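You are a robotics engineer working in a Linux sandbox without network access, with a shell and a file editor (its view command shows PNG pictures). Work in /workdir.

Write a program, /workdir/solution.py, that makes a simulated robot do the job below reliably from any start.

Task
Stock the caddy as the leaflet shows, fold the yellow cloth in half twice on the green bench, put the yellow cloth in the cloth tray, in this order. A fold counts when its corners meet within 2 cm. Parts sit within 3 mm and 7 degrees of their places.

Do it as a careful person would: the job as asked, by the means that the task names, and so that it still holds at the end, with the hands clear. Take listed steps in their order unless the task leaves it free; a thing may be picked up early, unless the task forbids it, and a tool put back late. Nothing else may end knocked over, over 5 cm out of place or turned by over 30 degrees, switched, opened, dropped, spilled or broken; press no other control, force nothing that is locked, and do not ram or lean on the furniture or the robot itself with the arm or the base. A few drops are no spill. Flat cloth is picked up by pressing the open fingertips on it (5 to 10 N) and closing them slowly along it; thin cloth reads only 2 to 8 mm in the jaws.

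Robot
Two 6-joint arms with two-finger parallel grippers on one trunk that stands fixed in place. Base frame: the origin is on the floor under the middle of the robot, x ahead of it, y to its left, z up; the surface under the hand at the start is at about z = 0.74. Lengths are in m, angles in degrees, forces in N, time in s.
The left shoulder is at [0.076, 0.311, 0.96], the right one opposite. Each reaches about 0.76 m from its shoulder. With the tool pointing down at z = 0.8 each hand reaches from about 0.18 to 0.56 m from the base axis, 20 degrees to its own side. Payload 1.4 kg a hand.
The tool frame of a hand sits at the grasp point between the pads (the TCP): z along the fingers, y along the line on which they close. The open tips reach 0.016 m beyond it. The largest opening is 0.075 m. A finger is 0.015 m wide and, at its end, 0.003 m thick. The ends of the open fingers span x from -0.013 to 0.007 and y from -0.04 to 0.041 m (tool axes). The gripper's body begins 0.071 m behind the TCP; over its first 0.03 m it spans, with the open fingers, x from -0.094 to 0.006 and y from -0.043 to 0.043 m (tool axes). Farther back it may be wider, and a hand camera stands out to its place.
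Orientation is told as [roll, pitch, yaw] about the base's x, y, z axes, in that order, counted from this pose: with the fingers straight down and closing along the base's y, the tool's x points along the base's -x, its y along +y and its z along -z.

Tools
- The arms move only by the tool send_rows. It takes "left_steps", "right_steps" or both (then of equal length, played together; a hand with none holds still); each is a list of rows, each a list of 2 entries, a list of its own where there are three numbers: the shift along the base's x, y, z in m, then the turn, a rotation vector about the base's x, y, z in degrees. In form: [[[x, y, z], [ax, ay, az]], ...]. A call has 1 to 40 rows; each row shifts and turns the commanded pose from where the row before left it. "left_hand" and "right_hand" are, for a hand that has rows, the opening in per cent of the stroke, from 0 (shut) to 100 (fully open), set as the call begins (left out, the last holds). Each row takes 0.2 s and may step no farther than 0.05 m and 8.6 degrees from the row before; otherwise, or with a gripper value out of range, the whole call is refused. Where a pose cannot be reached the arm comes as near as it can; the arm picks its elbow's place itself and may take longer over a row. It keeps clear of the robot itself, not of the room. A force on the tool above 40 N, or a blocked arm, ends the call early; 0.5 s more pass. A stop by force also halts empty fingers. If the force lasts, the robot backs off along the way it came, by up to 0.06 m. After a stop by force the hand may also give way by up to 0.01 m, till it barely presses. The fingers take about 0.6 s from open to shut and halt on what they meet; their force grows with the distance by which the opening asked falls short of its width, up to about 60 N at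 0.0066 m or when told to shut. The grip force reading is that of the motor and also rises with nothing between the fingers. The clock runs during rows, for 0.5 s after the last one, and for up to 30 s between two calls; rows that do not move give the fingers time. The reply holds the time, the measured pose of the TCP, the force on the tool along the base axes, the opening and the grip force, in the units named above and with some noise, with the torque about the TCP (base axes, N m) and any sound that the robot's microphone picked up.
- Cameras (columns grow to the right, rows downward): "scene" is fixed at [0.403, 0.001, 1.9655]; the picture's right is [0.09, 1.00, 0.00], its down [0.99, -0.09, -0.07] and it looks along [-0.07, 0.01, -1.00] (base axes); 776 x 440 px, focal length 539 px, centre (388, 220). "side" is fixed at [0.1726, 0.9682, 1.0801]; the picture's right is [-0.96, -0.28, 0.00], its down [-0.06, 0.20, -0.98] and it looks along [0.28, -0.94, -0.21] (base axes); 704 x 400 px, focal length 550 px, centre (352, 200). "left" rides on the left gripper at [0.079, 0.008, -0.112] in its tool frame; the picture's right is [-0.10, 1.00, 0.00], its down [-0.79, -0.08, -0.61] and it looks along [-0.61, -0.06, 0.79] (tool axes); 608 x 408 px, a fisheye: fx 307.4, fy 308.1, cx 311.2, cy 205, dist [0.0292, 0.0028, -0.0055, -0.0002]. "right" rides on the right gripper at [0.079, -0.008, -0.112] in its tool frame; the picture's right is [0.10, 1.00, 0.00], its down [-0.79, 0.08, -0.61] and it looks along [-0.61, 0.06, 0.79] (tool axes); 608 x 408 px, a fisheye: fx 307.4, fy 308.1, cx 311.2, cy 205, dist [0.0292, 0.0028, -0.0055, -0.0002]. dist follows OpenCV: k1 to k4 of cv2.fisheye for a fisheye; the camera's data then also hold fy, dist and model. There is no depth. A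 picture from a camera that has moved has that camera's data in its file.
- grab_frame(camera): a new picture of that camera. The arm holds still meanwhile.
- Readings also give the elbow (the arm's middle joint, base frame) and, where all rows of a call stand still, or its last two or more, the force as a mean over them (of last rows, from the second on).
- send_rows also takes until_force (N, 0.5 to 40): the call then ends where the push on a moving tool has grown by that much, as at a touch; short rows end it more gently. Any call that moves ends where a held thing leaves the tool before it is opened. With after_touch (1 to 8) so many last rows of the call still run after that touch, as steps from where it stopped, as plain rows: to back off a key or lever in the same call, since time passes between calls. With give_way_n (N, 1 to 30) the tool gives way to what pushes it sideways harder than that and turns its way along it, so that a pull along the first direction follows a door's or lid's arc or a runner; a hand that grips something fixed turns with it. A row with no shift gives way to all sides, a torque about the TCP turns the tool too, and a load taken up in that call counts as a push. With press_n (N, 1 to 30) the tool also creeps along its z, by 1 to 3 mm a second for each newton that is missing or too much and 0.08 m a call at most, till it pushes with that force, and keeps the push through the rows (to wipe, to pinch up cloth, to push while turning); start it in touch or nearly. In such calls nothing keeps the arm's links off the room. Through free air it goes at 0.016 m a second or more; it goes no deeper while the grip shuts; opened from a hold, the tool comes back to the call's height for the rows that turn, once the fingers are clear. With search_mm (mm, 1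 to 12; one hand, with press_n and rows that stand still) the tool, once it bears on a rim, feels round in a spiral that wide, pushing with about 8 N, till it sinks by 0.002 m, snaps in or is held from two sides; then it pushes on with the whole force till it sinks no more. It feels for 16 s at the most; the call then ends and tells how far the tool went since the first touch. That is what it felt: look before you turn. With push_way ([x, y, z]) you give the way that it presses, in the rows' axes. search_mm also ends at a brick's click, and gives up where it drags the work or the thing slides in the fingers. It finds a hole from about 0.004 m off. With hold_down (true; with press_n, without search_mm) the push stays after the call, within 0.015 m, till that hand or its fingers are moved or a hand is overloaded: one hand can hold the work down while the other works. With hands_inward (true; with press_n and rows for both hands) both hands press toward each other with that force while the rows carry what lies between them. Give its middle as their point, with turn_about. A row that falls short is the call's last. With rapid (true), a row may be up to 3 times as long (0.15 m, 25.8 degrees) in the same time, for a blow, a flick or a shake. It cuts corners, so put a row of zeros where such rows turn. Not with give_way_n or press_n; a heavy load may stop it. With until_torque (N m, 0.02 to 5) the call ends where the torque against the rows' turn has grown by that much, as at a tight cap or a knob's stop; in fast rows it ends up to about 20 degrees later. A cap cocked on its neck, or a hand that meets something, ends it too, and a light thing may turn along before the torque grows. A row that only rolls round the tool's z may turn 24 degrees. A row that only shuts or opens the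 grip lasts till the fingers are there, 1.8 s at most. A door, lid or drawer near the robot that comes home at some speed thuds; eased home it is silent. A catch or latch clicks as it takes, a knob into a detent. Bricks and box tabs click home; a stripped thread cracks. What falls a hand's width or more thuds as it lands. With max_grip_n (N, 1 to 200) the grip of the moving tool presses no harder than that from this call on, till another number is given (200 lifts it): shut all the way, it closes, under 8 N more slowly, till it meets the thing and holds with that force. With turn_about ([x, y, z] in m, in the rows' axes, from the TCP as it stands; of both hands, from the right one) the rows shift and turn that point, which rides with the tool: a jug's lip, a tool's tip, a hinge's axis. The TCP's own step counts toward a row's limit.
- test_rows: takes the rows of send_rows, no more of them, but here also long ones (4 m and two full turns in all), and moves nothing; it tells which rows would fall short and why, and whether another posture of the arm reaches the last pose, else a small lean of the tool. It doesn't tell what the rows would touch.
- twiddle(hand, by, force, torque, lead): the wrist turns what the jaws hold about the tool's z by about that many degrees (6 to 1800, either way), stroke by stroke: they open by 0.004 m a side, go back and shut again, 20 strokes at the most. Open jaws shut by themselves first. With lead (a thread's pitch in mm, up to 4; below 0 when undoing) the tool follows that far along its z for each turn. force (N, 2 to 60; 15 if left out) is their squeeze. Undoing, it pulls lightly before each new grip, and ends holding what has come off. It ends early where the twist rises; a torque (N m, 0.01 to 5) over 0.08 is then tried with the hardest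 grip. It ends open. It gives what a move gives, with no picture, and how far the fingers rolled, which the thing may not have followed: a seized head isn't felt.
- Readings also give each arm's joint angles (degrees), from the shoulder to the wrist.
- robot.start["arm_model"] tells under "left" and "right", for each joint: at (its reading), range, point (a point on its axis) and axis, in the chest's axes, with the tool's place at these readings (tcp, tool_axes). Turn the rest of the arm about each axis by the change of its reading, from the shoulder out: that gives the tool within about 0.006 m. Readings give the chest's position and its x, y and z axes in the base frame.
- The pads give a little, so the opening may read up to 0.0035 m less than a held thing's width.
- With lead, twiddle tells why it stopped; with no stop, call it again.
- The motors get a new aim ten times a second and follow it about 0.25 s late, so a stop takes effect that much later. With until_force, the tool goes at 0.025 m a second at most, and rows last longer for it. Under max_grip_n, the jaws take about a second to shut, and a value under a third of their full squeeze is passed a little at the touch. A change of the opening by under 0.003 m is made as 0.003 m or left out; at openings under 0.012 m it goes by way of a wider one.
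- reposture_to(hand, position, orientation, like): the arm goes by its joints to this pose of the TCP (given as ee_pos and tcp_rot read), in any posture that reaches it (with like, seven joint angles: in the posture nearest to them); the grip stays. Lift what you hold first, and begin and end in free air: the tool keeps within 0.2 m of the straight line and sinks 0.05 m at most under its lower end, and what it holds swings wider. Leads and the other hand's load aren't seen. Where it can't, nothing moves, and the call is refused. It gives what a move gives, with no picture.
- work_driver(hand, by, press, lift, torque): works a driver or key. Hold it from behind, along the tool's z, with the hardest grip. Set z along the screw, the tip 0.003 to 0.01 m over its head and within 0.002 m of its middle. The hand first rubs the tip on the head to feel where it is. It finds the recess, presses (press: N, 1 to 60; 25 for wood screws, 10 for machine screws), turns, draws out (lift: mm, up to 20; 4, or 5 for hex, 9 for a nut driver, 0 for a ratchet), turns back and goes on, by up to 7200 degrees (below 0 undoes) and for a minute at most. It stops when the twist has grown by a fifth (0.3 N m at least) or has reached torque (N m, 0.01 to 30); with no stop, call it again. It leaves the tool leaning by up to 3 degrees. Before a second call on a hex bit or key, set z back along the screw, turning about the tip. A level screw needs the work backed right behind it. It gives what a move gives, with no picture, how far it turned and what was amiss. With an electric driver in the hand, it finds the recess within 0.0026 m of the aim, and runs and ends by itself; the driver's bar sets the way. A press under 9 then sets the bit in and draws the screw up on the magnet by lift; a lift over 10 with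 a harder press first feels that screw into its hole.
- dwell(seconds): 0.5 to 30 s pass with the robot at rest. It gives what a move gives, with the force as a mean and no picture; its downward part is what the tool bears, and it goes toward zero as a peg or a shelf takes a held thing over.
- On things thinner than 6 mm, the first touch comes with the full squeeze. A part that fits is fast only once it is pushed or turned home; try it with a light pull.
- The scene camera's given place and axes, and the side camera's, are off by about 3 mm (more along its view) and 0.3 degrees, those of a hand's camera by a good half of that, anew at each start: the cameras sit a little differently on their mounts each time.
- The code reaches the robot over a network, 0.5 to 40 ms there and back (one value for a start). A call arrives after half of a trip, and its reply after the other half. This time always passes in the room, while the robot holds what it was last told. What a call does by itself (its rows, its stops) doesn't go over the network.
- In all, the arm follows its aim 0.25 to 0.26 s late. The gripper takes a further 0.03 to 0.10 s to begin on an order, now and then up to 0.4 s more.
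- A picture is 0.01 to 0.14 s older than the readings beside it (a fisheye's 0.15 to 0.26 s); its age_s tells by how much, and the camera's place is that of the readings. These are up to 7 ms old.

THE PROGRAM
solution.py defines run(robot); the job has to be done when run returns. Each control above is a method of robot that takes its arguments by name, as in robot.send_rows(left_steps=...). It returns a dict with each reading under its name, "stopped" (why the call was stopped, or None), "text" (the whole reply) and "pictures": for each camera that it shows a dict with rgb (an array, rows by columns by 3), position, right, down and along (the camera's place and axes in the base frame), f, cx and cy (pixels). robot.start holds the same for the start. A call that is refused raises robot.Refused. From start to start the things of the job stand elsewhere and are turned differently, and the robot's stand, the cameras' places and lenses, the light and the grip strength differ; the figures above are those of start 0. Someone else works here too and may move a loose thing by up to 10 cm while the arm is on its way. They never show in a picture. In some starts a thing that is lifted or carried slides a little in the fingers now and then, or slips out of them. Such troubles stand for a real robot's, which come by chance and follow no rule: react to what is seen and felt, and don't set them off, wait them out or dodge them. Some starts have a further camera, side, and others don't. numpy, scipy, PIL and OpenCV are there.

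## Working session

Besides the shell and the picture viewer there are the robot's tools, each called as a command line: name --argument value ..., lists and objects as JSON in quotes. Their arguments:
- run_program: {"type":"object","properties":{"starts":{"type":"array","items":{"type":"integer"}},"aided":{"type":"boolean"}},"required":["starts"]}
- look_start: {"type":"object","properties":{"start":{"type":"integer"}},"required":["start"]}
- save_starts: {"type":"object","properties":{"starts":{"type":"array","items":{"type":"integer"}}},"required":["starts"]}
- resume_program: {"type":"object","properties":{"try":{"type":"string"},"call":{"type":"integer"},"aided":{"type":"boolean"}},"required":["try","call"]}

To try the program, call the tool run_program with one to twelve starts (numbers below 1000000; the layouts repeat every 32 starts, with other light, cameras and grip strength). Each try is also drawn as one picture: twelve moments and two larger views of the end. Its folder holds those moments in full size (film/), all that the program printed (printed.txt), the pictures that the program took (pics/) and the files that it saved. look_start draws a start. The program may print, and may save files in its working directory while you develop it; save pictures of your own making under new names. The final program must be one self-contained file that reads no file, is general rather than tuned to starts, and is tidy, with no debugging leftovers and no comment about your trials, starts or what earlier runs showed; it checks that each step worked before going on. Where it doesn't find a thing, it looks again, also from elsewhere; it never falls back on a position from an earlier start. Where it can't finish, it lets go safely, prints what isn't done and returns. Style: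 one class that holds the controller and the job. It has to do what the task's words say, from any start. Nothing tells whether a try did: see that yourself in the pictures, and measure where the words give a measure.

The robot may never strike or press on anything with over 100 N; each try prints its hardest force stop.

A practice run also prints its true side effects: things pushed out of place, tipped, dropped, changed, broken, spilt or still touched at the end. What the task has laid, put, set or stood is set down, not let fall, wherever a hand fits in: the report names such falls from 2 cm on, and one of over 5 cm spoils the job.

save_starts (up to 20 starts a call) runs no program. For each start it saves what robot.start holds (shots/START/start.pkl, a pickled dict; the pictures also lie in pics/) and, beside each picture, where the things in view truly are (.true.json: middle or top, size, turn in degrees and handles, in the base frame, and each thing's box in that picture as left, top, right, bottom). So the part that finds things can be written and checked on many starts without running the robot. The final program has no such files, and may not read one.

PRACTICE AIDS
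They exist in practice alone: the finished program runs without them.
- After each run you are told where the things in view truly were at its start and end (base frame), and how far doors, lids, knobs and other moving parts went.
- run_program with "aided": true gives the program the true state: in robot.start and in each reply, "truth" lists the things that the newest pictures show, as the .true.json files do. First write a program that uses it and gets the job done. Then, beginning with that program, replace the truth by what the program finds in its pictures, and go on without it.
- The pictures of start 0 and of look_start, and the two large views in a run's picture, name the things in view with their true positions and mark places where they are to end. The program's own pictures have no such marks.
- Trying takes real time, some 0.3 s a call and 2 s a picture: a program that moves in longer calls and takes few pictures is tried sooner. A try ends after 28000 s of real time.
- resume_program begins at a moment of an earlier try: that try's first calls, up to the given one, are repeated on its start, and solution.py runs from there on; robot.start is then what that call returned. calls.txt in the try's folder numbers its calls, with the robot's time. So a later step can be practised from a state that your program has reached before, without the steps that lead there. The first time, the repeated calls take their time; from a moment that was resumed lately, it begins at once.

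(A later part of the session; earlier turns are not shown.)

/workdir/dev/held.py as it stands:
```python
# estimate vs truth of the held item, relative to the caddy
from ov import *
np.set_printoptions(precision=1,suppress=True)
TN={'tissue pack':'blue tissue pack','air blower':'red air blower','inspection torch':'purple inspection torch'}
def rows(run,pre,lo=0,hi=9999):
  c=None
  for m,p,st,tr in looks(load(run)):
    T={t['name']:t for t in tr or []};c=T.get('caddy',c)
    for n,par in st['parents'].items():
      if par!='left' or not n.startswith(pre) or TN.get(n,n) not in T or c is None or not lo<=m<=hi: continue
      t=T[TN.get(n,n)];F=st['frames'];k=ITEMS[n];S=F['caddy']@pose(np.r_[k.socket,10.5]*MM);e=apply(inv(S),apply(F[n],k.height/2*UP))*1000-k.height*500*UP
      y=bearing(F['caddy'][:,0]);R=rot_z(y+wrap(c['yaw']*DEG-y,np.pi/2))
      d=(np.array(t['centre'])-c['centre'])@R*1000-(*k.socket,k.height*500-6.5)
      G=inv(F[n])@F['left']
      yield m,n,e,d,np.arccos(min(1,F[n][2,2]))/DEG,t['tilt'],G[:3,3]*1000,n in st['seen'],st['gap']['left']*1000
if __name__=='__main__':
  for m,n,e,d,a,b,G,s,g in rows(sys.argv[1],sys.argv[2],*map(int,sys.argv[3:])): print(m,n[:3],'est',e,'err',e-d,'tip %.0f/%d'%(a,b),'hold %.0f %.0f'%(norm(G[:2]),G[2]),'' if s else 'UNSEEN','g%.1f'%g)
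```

```bash
cd /workdir/dev; python held.py 38:19 air 0 90 | cut -c1-100; echo; python held.py 38:8 air | cut -c1-100; echo; python held.py 38:3 ins | cut -c1-100 | awk 'NR<8 || NR%3==0'; grep -E "route|<<|TEXT" ../runs/038_start13/log.txt | grep -A6 -m1 "route fin" | cut -c1-330
```

```text
17 air est [  45.5 -309.1  -13.3] err [-4.8 -2.5 -3.3] tip 3/0 hold 4 50  g35.0
19 air est [  47.8 -312.8   12.8] err [-4.4 -3.1 -3.2] tip 2/1 hold 4 50  g35.0
21 air est [ 4.4 -4.3 43.6] err [-1.4  0.6 -1.4] tip 2/5 hold 4 50  g35.0
22 air est [ 4.5 -4.2 43.6] err [-1.4  0.7 -1.4] tip 3/5 hold 4 50  g35.0
24 air est [ 3.2 -2.6 23.2] err [-1.7  0.2 -0.8] tip 2/4 hold 4 50  g35.0
26 air est [ 2.  -3.7 23. ] err [-1.8  0.1 -1. ] tip 2/4 hold 4 51  g35.0
28 air est [ 0.7 -2.6 21.3] err [-1.2  0.2 -0.7] tip 2/5 hold 4 51  g35.0
30 air est [ 1.  -5.3 25.6] err [-1.8  0.5 -0.4] tip 3/5 hold 4 50  g35.0
32 air est [ 0.2 -3.3 21.5] err [-1.7  0.5 -0.5] tip 3/6 hold 5 50  g35.0
34 air est [ 0.8 -6.3 24.6] err [-2.   0.4 -1.4] tip 2/5 hold 5 50  g35.0
36 air est [-0.6 -3.9 24.7] err [-1.4  0.8 -0.3] tip 1/4 hold 5 50  g35.0
38 air est [ 0.9 -5.6 22.5] err [-1.9  1.2 -0.5] tip 3/5 hold 5 50  g35.0
40 air est [ 0.5 -2.5 20.9] err [-1.4  0.2 -1.1] tip 2/5 hold 5 51  g35.0
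42 air est [ 0.2  0.  19.1] err [-0.8 -1.2 -1.9] tip 0/8 hold 5 51  g35.0
44 air est [-0.  -5.9 21.2] err [-0.9 -1.2 -2.8] tip 3/11 hold 5 51  g35.0
47 air est [ -0.4 -10.8  38.4] err [-1.1 -1.1 -1.6] tip 5/12 hold 5 51  g35.0
49 air est [ 1.4 -2.6 51.9] err [-1.5  0.2 -0.1] tip 4/8 hold 6 49  g35.0
50 air est [ 1.4 -2.4 52. ] err [-1.5  0.3  0. ] tip 6/8 hold 6 48  g35.0
52 air est [-0.1 -1.7 24.7] err [-2.1  1.  -0.3] tip 1/3 hold 6 49  g35.0
54 air est [-0.   1.1 20.1] err [-2.1 -0.1 -1.9] tip 1/6 hold 6 50  g35.0
56 air est [ 0.6 -4.3 24.8] err [-2.2  1.5 -0.2] tip 3/6 hold 7 48  g35.0
58 air est [ 0.  -2.5 26. ] err [-1.9  1.2 -1. ] tip 1/4 hold 7 48  g35.0
60 air est [-0.1  0.7 20.3] err [-2.1  0.4 -0.7] tip 1/7 hold 7 48  g35.0
63 air est [-8.2 16.7 -6.2] err [  3.8 -11.1  -5.2] tip 8/51 hold 6 59  g35.0
65 air est [-3.1  6.3  5. ] err [  1.5  -7.1 -10. ] tip 4/30 hold 6 59  g35.0
67 air est [-2.7  5.2  5.2] err [ 0.9 -7.3 -9.8] tip 3/31 hold 6 59  g35.0
69 air est [-2.6  5.9  5.2] err [ 0.9 -6.5 -9.8] tip 1/31 hold 6 59  g35.0
72 air est [-0.8  2.8 23. ] err [  1.8  -6.7 -10. ] tip 1/32 hold 7 59  g35.0
74 air est [ 1.7 -6.4 53.9] err [ 2.6 -8.7  2.9] tip 5/33 hold 5 48  g35.0
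75 air est [ 1.9 -6.9 54. ] err [ 2.9 -9.3  3. ] tip 6/33 hold 5 47  g35.0
77 air est [ 3.1 -2.  25.1] err [ 2.8 -9.3  3.1] tip 2/40 hold 5 47  g35.0
79 air est [ 0.9 -3.9 23.1] err [ 3.7 -9.3  3.1] tip 2/39 hold 5 47  g35.0
81 air est [ 0.6 -2.7 23.5] err [ 3.3 -9.2  3.5] tip 2/38 hold 5 47  g35.0
83 air est [-0.1  1.4 18.7] err [ 3.6 -9.1  1.7] tip 0/37 hold 4 48  g35.0
86 air est [-5.9 15.4  3.2] err [  6.9 -16.4  11.2] tip 13/69 hold 4 48 UNSEEN g35.0
88 air est [-2.7  8.3 -6.5] err [  4.6 -12.3 -14.5] tip 1/49 hold 3 66  g35.0

116 air est [-107.8   81.3  -11.2] err [-2.1 -0.7 -1.2] tip 1/1 hold 4 53  g36.5
118 air est [-108.8   82.2   17.9] err [-1.5 -1.3 -1.1] tip 1/1 hold 4 53  g34.9
120 air est [ 1.4  1.9 51.7] err [-0.1 -2.1 -2.3] tip 1/0 hold 4 53  g34.9
121 air est [ 1.1  2.  51. ] err [-0.3 -2.  -2. ] tip 1/0 hold 4 53  g34.9
123 air est [-1.8  2.1 26.3] err [-0.7 -3.1 -1.7] tip 0/1 hold 4 53  g34.9
125 air est [-0.3 -2.7 19.3] err [-1.  -0.1 -0.7] tip 1/8 hold 5 52  g34.7
127 air est [-0.5  0.7 36.2] err [-1.1  0.2 -0.8] tip 1/9 hold 5 52  g34.7
129 air est [-0.4 -0.4 28. ] err [-1.4  0.1 -1. ] tip 0/8 hold 5 52  g34.7
131 air est [ 0.1 -1.7 19.7] err [-1.6  0.6 -0.3] tip 1/11 hold 6 52  g34.7
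134 air est [  1.9 -12.6  -1.6] err [-3.5 11.8 -5.6] tip 6/35 hold 4 60  g34.7
136 air est [ 1.  -8.1  2.2] err [-3.7 11.2 -6.8] tip 0/28 hold 4 60  g34.9

153 ins est [ 50.1 141.4 -11.1] err [-0.6  0.5 -0.6] tip 0/0 hold 2 57  g20.2
155 ins est [ 50.1 142.1  17.6] err [-0.6  0.2 -0.9] tip 0/0 hold 2 57  g20.2
157 ins est [-1.1 -3.1 39.1] err [ -1.8  -1.6 -10.4] tip 1/0 hold 2 68  g20.2
158 ins est [-2.4 -4.8 33.2] err [ -3.2  -3.3 -16.3] tip 3/0 hold 3 74  g20.2
160 ins est [-0.2 -4.1 31.4] err [ -2.9  -2.6 -16.1] tip 2/2 hold 3 74  g20.2
162 ins est [ 0.1  0.3 37.6] err [ -2.8  -2.1 -15.9] tip 0/4 hold 3 74  g20.2
164 ins est [-0.8 -4.7 27.8] err [ -2.5  -3.2 -16.7] tip 1/3 hold 3 74 UNSEEN g20.2
168 ins est [ 0.9 -6.6 33.3] err [ -2.7  -3.  -11.2] tip 2/7 hold 1 69  g20.2
174 ins est [-0.6 -4.  35.8] err [ -2.3  -3.5 -11.7] tip 2/7 hold 1 68  g20.2
181 ins est [ 1.   9.5 55.4] err [ -2.2  -2.9 -14.1] tip 0/8 hold 0 68  g20.2
187 ins est [283.6 262.6 -14.9] err [ 1.5  1.7 -9.4] tip 1/9 hold 0 67  g20.2
[86 105] == route finger cot jar tilt 16 None 0.6s
    TEXT send_rows None ["left hand out of reach, approached as far as the arm can: row 2 (row 2: the arm would meet the robot's body; short by 0.004 m and 0.0 degrees)"]
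    TEXT send_rows None ["left hand out of reach, approached as far as the arm can: row 1 (row 1: the arm would meet the robot's body; short by 0.024 m and 1.0 degrees)"]
[96 117] << pick ('finger cot jar',) FAILED a pose is out of reach
[98 120] << regain ('finger cot jar',) None gap 67.6
[98 120] == route finger cot jar tilt 16 None 0.5s
    TEXT send_rows None ["left hand out of reach, approached as far as the arm can: row 2 (row 2: the arm would meet the robot's body; short by 0.01 m and 0.0 degrees)"]
```

```bash
cd /workdir/src; wc -l *.py; cat build.sh; cat a_geometry.py
```

```text
   408 a_geometry.py
   315 b_vision.py
   354 c_core.py
   318 d_caddy.py
   446 e_cloth.py
    33 f_main.py
  1874 total
#!/bin/bash
cd /workdir/src; cat a_*.py b_*.py c_*.py d_*.py e_*.py f_*.py > ../dev/main.py
if [ $# = 0 ]; then grep -vE '^\s*self\.(say|cl)\(' ../dev/main.py | sed 's/ and not self.redo()//' > ../solution.py
else cat ../dev/main.py $(for f in "$@"; do echo ../dev/$f; done) > ../solution.py; fi
"""Stock the caddy, fold the yellow cloth in half twice and lay it in the cloth tray.

The things are found by their colours and located by fitting their edges in the pictures.
One Kalman filter holds their places together with the errors of the arms and cameras, so
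every picture also calibrates the arm that took it. Lengths are in m and angles in radians,
except in the tables of shapes, which are in mm.
"""
import contextlib
import itertools
import re
from types import SimpleNamespace as Bag

import cv2
import numpy as np
from numpy.linalg import inv, norm
from scipy.spatial import cKDTree
from scipy.spatial.transform import Rotation

MM = 0.001
DEG = np.pi / 180
TABLE = 0.74
CELL = 4 * MM
UP = np.array([0.0, 0.0, 1.0])
HANDS = ("left", "right")


# ---------------------------------------------------------------- poses

def rot_x(angle):
    c, s = np.cos(angle), np.sin(angle)
    return np.array([[1, 0, 0], [0, c, -s], [0, s, c]])


def rot_y(angle):
    c, s = np.cos(angle), np.sin(angle)
    return np.array([[c, 0, s], [0, 1, 0], [-s, 0, c]])


def rot_z(angle):
    c, s = np.cos(angle), np.sin(angle)
    return np.array([[c, -s, 0], [s, c, 0], [0, 0, 1]])


def turn(vector):
    return cv2.Rodrigues(np.asarray(vector, float))[0]


def turn_vector(matrix):
    return Rotation.from_matrix(matrix).as_rotvec()


def pose(position=(0, 0, 0), rotation=np.eye(3)):
    frame = np.eye(4)
    frame[:3, :3], frame[:3, 3] = rotation, position
    return frame


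def apply(frame, points):
    return np.asarray(points) @ frame[:3, :3].T + frame[:3, 3]


def shifted(frame, shift):
    return pose(shift) @ frame


def nudge(twist):
    return pose(twist[:3], turn(twist[3:]))


def difference(start, end):
    """The twist, in the axes of start, that nudges start onto end."""
    step = inv(start) @ end
    return np.r_[step[:3, 3], turn_vector(step[:3, :3])]


def blend(start, end, share):
    return start @ nudge(share * difference(start, end))


def unit(vector):
    return vector / np.maximum(norm(vector, axis=-1, keepdims=True), 1e-9)


def bearing(vector):
    return np.arctan2(vector[1], vector[0])


def heading_vector(angle):
    return np.array([np.cos(angle), np.sin(angle), 0.0])


def wrap(angle, period=2 * np.pi):
    return (angle + period / 2) % period - period / 2


def lattice(*axes):
    return np.stack(np.meshgrid(*axes, indexing="ij"), -1).reshape(-1, len(axes))


# ---------------------------------------------------------------- the arms

SHOULDER = {"left": np.array([0.06, 0.3, 0.96]), "right": np.array([0.06, -0.3, 0.96])}
SHOULDER_LINK, UPPER_ARM, FOREARM, WRIST_LINK = 0.02, 0.264, (0.245, 0.06), 0.0739
WRIST_TO_TCP = np.array([0.044, 0.0, 0.1663])
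FINGERS_DOWN = np.diag([-1.0, 1.0, -1.0])
JOINT_LOW = np.array([-140, -80, -66, -84, -84, -114]) * DEG
JOINT_HIGH = np.array([140, 114, 82, 84, 84, 114]) * DEG
JOINT_LAG = np.array([0.25, 0.65, 0.45, 0.45, 0.35, 0.3]) * DEG
JOINT_STIFFNESS = np.array([80.0, 80.0, 80.0, 10.0, 10.0, 10.0])
STROKE = 0.075
FINGER_TIP = 0.016


def chain(hand, q):
    """The tool's pose, and each joint's axis and a point on it."""
    base = rot_z(q[0])
    pitch = base @ rot_y(q[1] + q[2] + q[3])
    shoulder = SHOULDER[hand] + SHOULDER_LINK * base[:, 0]
    elbow = shoulder + UPPER_ARM * (base @ rot_y(q[1]))[:, 2]
    knuckle = elbow + base @ rot_y(q[1] + q[2]) @ (FOREARM[0], 0, FOREARM[1])
    wrist = knuckle + WRIST_LINK * pitch[:, 0]
    rotation = pitch @ rot_z(q[4]) @ rot_x(q[5]) @ rot_y(np.pi / 2)
    axes = [UP, base[:, 1], base[:, 1], base[:, 1], pitch[:, 2], rotation[:, 2]]
    points = [SHOULDER[hand], shoulder, elbow, knuckle, wrist, wrist]
    return pose(wrist + rotation @ WRIST_TO_TCP, rotation), np.array(axes), np.array(points)


def forward(hand, q):
    return chain(hand, q)[0]


def levers(hand, q, point):
    """How a point that rides with the tool moves with each joint, one row a joint."""
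    tool, axes, points = chain(hand, q)
    return np.cross(axes, apply(tool, point) - points)


def inverse(hand, tool):
    """The joint angles for a pose; out of reach, those of a pose near it with a joint at its limit."""
    wrist = apply(tool, -WRIST_TO_TCP) - SHOULDER[hand]
    azimuth = bearing(wrist)
    r = rot_z(-azimuth) @ tool[:3, :3] @ rot_y(-np.pi / 2)
    pitch = np.arctan2(-r[2, 0], r[0, 0])
    out = norm(wrist[:2]) - SHOULDER_LINK - WRIST_LINK * np.cos(pitch)
    up = wrist[2] + WRIST_LINK * np.sin(pitch)
    fore, crook = np.hypot(*FOREARM), np.arctan2(*FOREARM)
    bend = np.arccos(np.clip((out ** 2 + up ** 2 - UPPER_ARM ** 2 - fore ** 2) / (2 * UPPER_ARM * fore), -1, 1))
    elbow = np.clip(bend - crook, JOINT_LOW[2], JOINT_HIGH[2])
    shoulder = np.arctan2(out, up) - np.arctan2(fore * np.sin(elbow + crook), UPPER_ARM + fore * np.cos(elbow + crook))
    return np.clip([azimuth, shoulder, elbow, wrap(pitch - shoulder - elbow), np.arcsin(np.clip(r[1, 0], -1, 1)),
                    np.arctan2(-r[1, 2], r[1, 1])], JOINT_LOW, JOINT_HIGH)


def joint_margin(q):
    return min((q - JOINT_LOW).min(), (JOINT_HIGH - q).min())


def leaning(heading, tilt):
    """The tool's axes with the fingers leaning from straight down toward a heading."""
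    return rot_z(heading) @ rot_y(-tilt) @ FINGERS_DOWN


def read_tool(reply, hand):
    angles = Rotation.from_euler("xyz", reply[hand + "_tcp_rot"], degrees=True)
    return pose(reply[hand + "_ee_pos"], angles.as_matrix() @ FINGERS_DOWN)


def row_between(start, end):
    return np.array([end[:3, 3] - start[:3, 3], turn_vector(end[:3, :3] @ start[:3, :3].T) / DEG])


def straight(hand, start, end, count=None):
    """Joint angles along the straight way between two poses."""
    count = count or int(norm(end[:3, 3] - start[:3, 3]) / 0.03) + 1
    return [inverse(hand, blend(start, end, k / count)) for k in range(1, count + 1)]


# The gripper in its tool frame, in mm: a finger as (z, back edge, thickness), the rest as boxes.
FINGER = np.array([[-66, -97, 25], [-55, -97, 25], [-45, -78, 23], [-30, -52, 17], [-10, -35, 9], [16, -13, 3]])
FINGER_FRONT = 7
HAND_BOXES = np.array([[[-97, -50, -108], [7, 50, -64]],
                       [[-80, -36, -215], [-8, 36, -108]],
                       [[7, -19, -135], [91, 19, -100]]])
HAND_CAMERA = np.array([0.079, 0.0, -0.112])


def hand_distance(points, opening):
    """Distance from the gripper of points given in its tool frame."""
    points = points / MM
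    x, y, z = points[..., 0], abs(points[..., 1]) - opening / MM / 2, points[..., 2]
    back, thickness = (np.interp(z, FINGER[:, 0], FINGER[:, k]) for k in (1, 2))
    gaps = [np.stack([np.maximum(0.75 * (back - x), x - FINGER_FRONT), np.maximum(-y, y - thickness),
                      np.maximum(FINGER[0, 0] - z, z - FINGER[-1, 0])], -1)]
    gaps += [np.maximum(low - points, points - high) for low, high in HAND_BOXES]
    gaps = np.array(gaps)
    return (norm(np.maximum(gaps, 0), axis=-1) + np.minimum(gaps.max(-1), 0)).min(0) * MM


def body_margin(hand, tool):
    """How far the hand's camera and fingers stay outside the zone round the robot's own body."""
    margins = []
    for point, keep_off in ((apply(tool, HAND_CAMERA), 0.0), (tool[:3, 3], -0.02)):
        margins += [max(point[0] - 0.195, point[2] - 0.935) - keep_off,
                    norm(point[:2] - SHOULDER[hand][:2]) - 0.115, norm(point[:2]) - 0.17]
    back = apply(tool, lattice((-0.09,), (-0.045, 0.045), (-0.07, -0.215)))
    return min(*margins, np.max([back[:, 0] - 0.14, abs(back[:, 1]) - 0.17, back[:, 2] - 0.96], 0).min())


def hand_hulls(opening):
    """Corners of convex pieces that together cover the gripper, in its tool frame."""
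    hulls = [lattice(*box.T) for box in HAND_BOXES]
    for side, k in itertools.product((-1, 1), range(len(FINGER) - 1)):
        hulls.append(np.array([[x, side * (opening / MM / 2 + y), z] for z, back, thickness in FINGER[k:k + 2]
                               for x in (back, FINGER_FRONT) for y in (0, thickness)]))
    return [hull * MM for hull in hulls]


SHUT_HAND, OPEN_HAND = (np.concatenate(hand_hulls(opening)) for opening in (0, STROKE))


def hand_corners(opening):
    return SHUT_HAND + opening / STROKE * (OPEN_HAND - SHUT_HAND)


def hands_apart(first, second):
    """The gap between two grippers at these poses."""
    return min(hand_distance(apply(inv(a) @ b, SHUT_HAND), 0).min() for a, b in ((first, second), (second, first)))


def strain_of(hand, tool, opening, obstacles):
    """How awkward a pose of a hand is; infinite if it is out of reach or too tight."""
    heights = apply(tool, hand_corners(opening))[:, 2] - TABLE
    if heights.min() < 2 * MM or body_margin(hand, tool) < 0:
        return np.inf
    q = inverse(hand, tool)
    margin = min(joint_margin(q), joint_margin(inverse(hand, shifted(tool, 0.04 * UP))))
    if margin < 1.5 * DEG:
        return np.inf
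    near = obstacles[norm(obstacles - tool[:3, 3], axis=1) < 0.2]
    room = min(hand_distance(apply(inv(tool), near), opening).min(initial=1), heights[:8 * len(HAND_BOXES)].min())
    if room < MM:
        return np.inf
    sight = np.linspace(apply(tool, HAND_CAMERA), tool[:3, 3] - 0.03 * UP, 12)[:-2]
    blocked = norm(near[:, None] - sight, axis=2).min(initial=1) < 12 * MM
    return (10 * MM / room) ** 2 + (8 * DEG / margin) ** 2 + blocked + norm(q[4:]) ** 2 / 2


def arm_hulls(hand, q, opening):
    """Corners of convex pieces that together cover an arm, in the base frame."""
    tool, _, joints = chain(hand, q)
    cube = lattice(*[(-0.04, 0.04)] * 3) @ rot_z(q[0]).T
    return ([apply(tool, hull) for hull in hand_hulls(opening)]
            + [np.r_[start + cube, end + cube] for start, end in zip(joints[1:4], joints[2:5])])


# ---------------------------------------------------------------- the things

def solid(profile, at=(0, 0), half=None, bore=None, marks=None):
    """An upright solid from its (radius, height) profile: round, or a box grown by the radius.

    marks lists the profile's corners that show as lines even where they are not on the outline.
    """
    return Bag(profile=np.array(profile) * MM, at=np.array(at) * MM, marks=marks,
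               half=None if half is None else np.array(half) * MM, bore=None if bore is None else bore * MM)


def distance(shape, points):
    """Roughly the signed distance of points from a shape, which is a list of solids."""
    nearest = np.full(points.shape[:-1], np.inf)
    for part in shape:
        x, y, z = points[..., 0] - part.at[0], points[..., 1] - part.at[1], points[..., 2]
        r = np.hypot(x, y) if part.half is None else np.maximum(abs(x) - part.half[0], abs(y) - part.half[1])
        side = r - np.interp(z, part.profile[:, 1], part.profile[:, 0])
        if part.bore is not None:
            side = np.maximum(side, part.bore - r)
        ends = np.maximum(part.profile[0, 1] - z, z - part.profile[-1, 1])
        nearest = np.minimum(nearest, np.maximum(side, ends))
    return nearest


def midpoints(start, end, step):
    count = max(1, round(norm(end - start) / step))
    return start + (np.arange(count)[:, None] + 0.5) / count * (end - start)


def loop(part, radius, height, step):
    """Points round a solid at one height, and the level directions that point out of it."""
    if part.half is None:
        count = max(4, round(2 * np.pi * radius / step))
        angles = 2 * np.pi * np.arange(count) / count
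        out = np.c_[np.cos(angles), np.sin(angles)]
        points = radius * out
    else:
        corners = np.array([[1, 1], [-1, 1], [-1, -1], [1, -1]]) * (part.half + radius)
        sides = [midpoints(corners[k - 1], corners[k], step) for k in range(4)]
        out = np.repeat([[1, 0], [0, 1], [-1, 0], [0, -1]], [len(side) for side in sides], 0)
        points = np.concatenate(sides)
    return np.c_[points + part.at, np.full(len(points), height)], np.c_[out, np.zeros(len(out))]


def skin(shape, step):
    """Evenly spread points on a shape's outside, and their normals."""
    points, normals = [], []
    for part in shape:
        inner = part.bore if part.bore is not None else 0.0 if part.half is None else -part.half.min()
        outline = np.r_[part.profile, [[inner, part.profile[-1, 1]]]]
        for start, end in zip(outline, outline[1:]):
            outward, upward = unit(end - start)[::-1] * (1, -1)
            for radius, height in midpoints(start, end, step):
                ring, out = loop(part, radius, height, step)
                points.append(ring)
                normals.append(outward * out + upward * UP)
    points, normals = np.concatenate(points), np.concatenate(normals)
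    bare = distance(shape, points + 0.5 * MM * normals) > 0
    return points[bare], normals[bare]


def edges(shape, eye, step):
    """Points on the creases, marks and outlines of a shape as seen from eye, and their directions."""
    points, directions = [], []

    def add_line(start, end):
        points.append(midpoints(start, end, step))
        directions.append(np.tile(unit(end - start), (len(points[-1]), 1)))

    for part in shape:
        low, high = part.profile[0, 1], part.profile[-1, 1]
        toward = eye[:2] - part.at
        slopes = np.diff(np.r_[[[0, low]], part.profile, [[0, high]]], axis=0)
        bores = [] if part.bore is None else [(part.bore, low), (part.bore, high)]
        for k, (radius, height) in enumerate([*part.profile, *bores]):
            ring, out = loop(part, radius, height, step)
            if part.marks is not None and k not in part.marks:
                before, after = (rise * (out[:, :2] @ toward - radius) - run * (eye[2] - height)
                                 for run, rise in slopes[k:k + 2])
                ring, out = ring[before * after < 0], out[before * after < 0]
            points.append(ring)
            directions.append(np.cross(UP, out))
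        for (r0, z0), (r1, z1) in zip(part.profile, part.profile[1:]):
            if part.half is not None:
                for sign in lattice((-1, 1), (-1, 1)):
                    add_line(np.r_[part.at + sign * (part.half + r0), z0], np.r_[part.at + sign * (part.half + r1), z1])
            elif z1 - z0 > MM:
                cosine = (r0 + (r1 - r0) * (eye[2] - z0) / (z1 - z0)) / max(norm(toward), 1e-9)
                for side in (-1, 1) if abs(cosine) < 1 else ():
                    out = heading_vector(bearing(toward) + side * np.arccos(cosine))
                    add_line(np.r_[part.at, z0] + r0 * out, np.r_[part.at, z1] + r1 * out)
    return np.concatenate(points), np.concatenate(directions)


def hidden(points, eye, bodies):
    """Which points lie behind any of the bodies, each a (kind, pose), as seen from eye."""
    rays = unit(eye - points)
    steps = np.r_[np.arange(1.2, 40, 1.2), np.arange(40, 200, 3)] * MM
    covered = np.zeros(len(points), bool)
    for kind, frame in bodies:
        offset = apply(frame, kind.middle) - points
        passing = norm(offset - rays * np.maximum((offset * rays).sum(1, keepdims=True), 0), axis=1)
        near = np.flatnonzero((passing < kind.reach) & ~covered)
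        probes = apply(inv(frame), points[near, None] + steps[:, None] * rays[near, None])
        covered[near] = (distance(kind.shape, probes.astype(np.float32)) < -0.25 * MM).any(1)
    return covered


def kind_of(shape, paint, step=5 * MM, squeeze=25, **more):
    """A kind of thing. paint lists (colour, lowest, highest) bands of its surface, the telling one first."""
    points, normals = skin(shape, step)
    low, high = points.min(0), points.max(0)
    bands = [(colour, (points[:, 2] >= start * MM) & (points[:, 2] <= end * MM)) for colour, start, end in paint]
    return Bag(shape=shape, points=points, normals=normals, bands=bands, middle=(low + high) / 2,
               reach=norm(high - low) / 2 + step, height=high[2], round=shape[0].half is None,
               half=np.maximum(high, -low)[:2], squeeze=squeeze, **more)


FLOOR, RIM, WALL = 10.5, 33.5, 3
ITEMS = {
    "tissue pack": kind_of(
        [solid([(0, 0), (0, 70)], half=(9.9, 25.9))],
        [("blue", 0, 71)], socket=(60, 30), holds=(54, 60, 66)),
    "dropper bottle": kind_of(
        [solid([(14.2, 0), (15.8, 2), (15.8, 25), (15.8, 50.5), (8.3, 63.5)], marks=(2, 3)),
         solid([(9.6, 63.5), (9.6, 77.5)], marks=(0,)), solid([(4.9, 77.5), (4.9, 95)], marks=())],
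        [("brown", 51, 63), ("murky", 0, 24), ("label", 26, 49), ("black", 64, 96)], socket=(0, 30), holds=(47, 52)),
    "air blower": kind_of(
        [solid([(18.5, 0), (21.3, 2.7), (21.3, 50.7), (18.7, 62.8), (7.8, 74.6)], marks=()),
         solid([(5.4, 74.6), (1.7, 115)], marks=(0,))],
        [("red", 0, 73)], squeeze=10, socket=(-66, 30), holds=(49, 54)),
    "finger cot jar": kind_of(
        [solid([(18.8, 0), (18.8, 49)], marks=()), solid([(19.8, 49), (19.8, 60)])],
        [("orange", 50, 61), ("label", 0, 48)], socket=(60, -34.3), holds=(50, 56)),
    "swab tube": kind_of(
        [solid([(10.8, 0), (10.8, 63)], marks=()), solid([(11.8, 63), (11.8, 78)])],
        [("green", 64, 79), ("label", 38, 60)], step=4 * MM, socket=(0, -34.3), holds=(67, 73)),
    "inspection torch": kind_of(
        [solid([(8.7, 0), (8.7, 53.6)], marks=()), solid([(10.5, 53.6), (10.5, 70)])],
        [("purple", 0, 52), ("white", 69.5, 71)], step=4 * MM, socket=(-66, -34.3), holds=(58, 65)),
}
LEAFLET_STEPS = (("tissue pack", "dropper bottle", "air blower"), ("finger cot jar", "swab tube", "inspection torch"))
BORES = {"dropper bottle": 17.3, "air blower": 22.7, "finger cot jar": 20.2, "swab tube": 12.2, "inspection torch": 10.1}
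CADDY = kind_of(
    [solid([(0, 0), (0, FLOOR)], half=(97.8, 63.6)),
     solid([(WALL, FLOOR), (WALL, RIM)], ITEMS["tissue pack"].socket, half=(11.2, 27.2), bore=0),
     *(solid([(bore + WALL, FLOOR), (bore + WALL, RIM)], ITEMS[name].socket, bore=bore) for name, bore in BORES.items())],
    [("grey", 0, 40)], step=9 * MM)
TRAY = kind_of(
    [solid([(0, 0), (0, 4)], half=(104, 104), marks=()), solid([(5, 0), (5, 22)], half=(104, 104), bore=0)],
    [("white", 0, 30)], step=16 * MM)
KINDS = {"caddy": CADDY, "tray": TRAY, **ITEMS}
```

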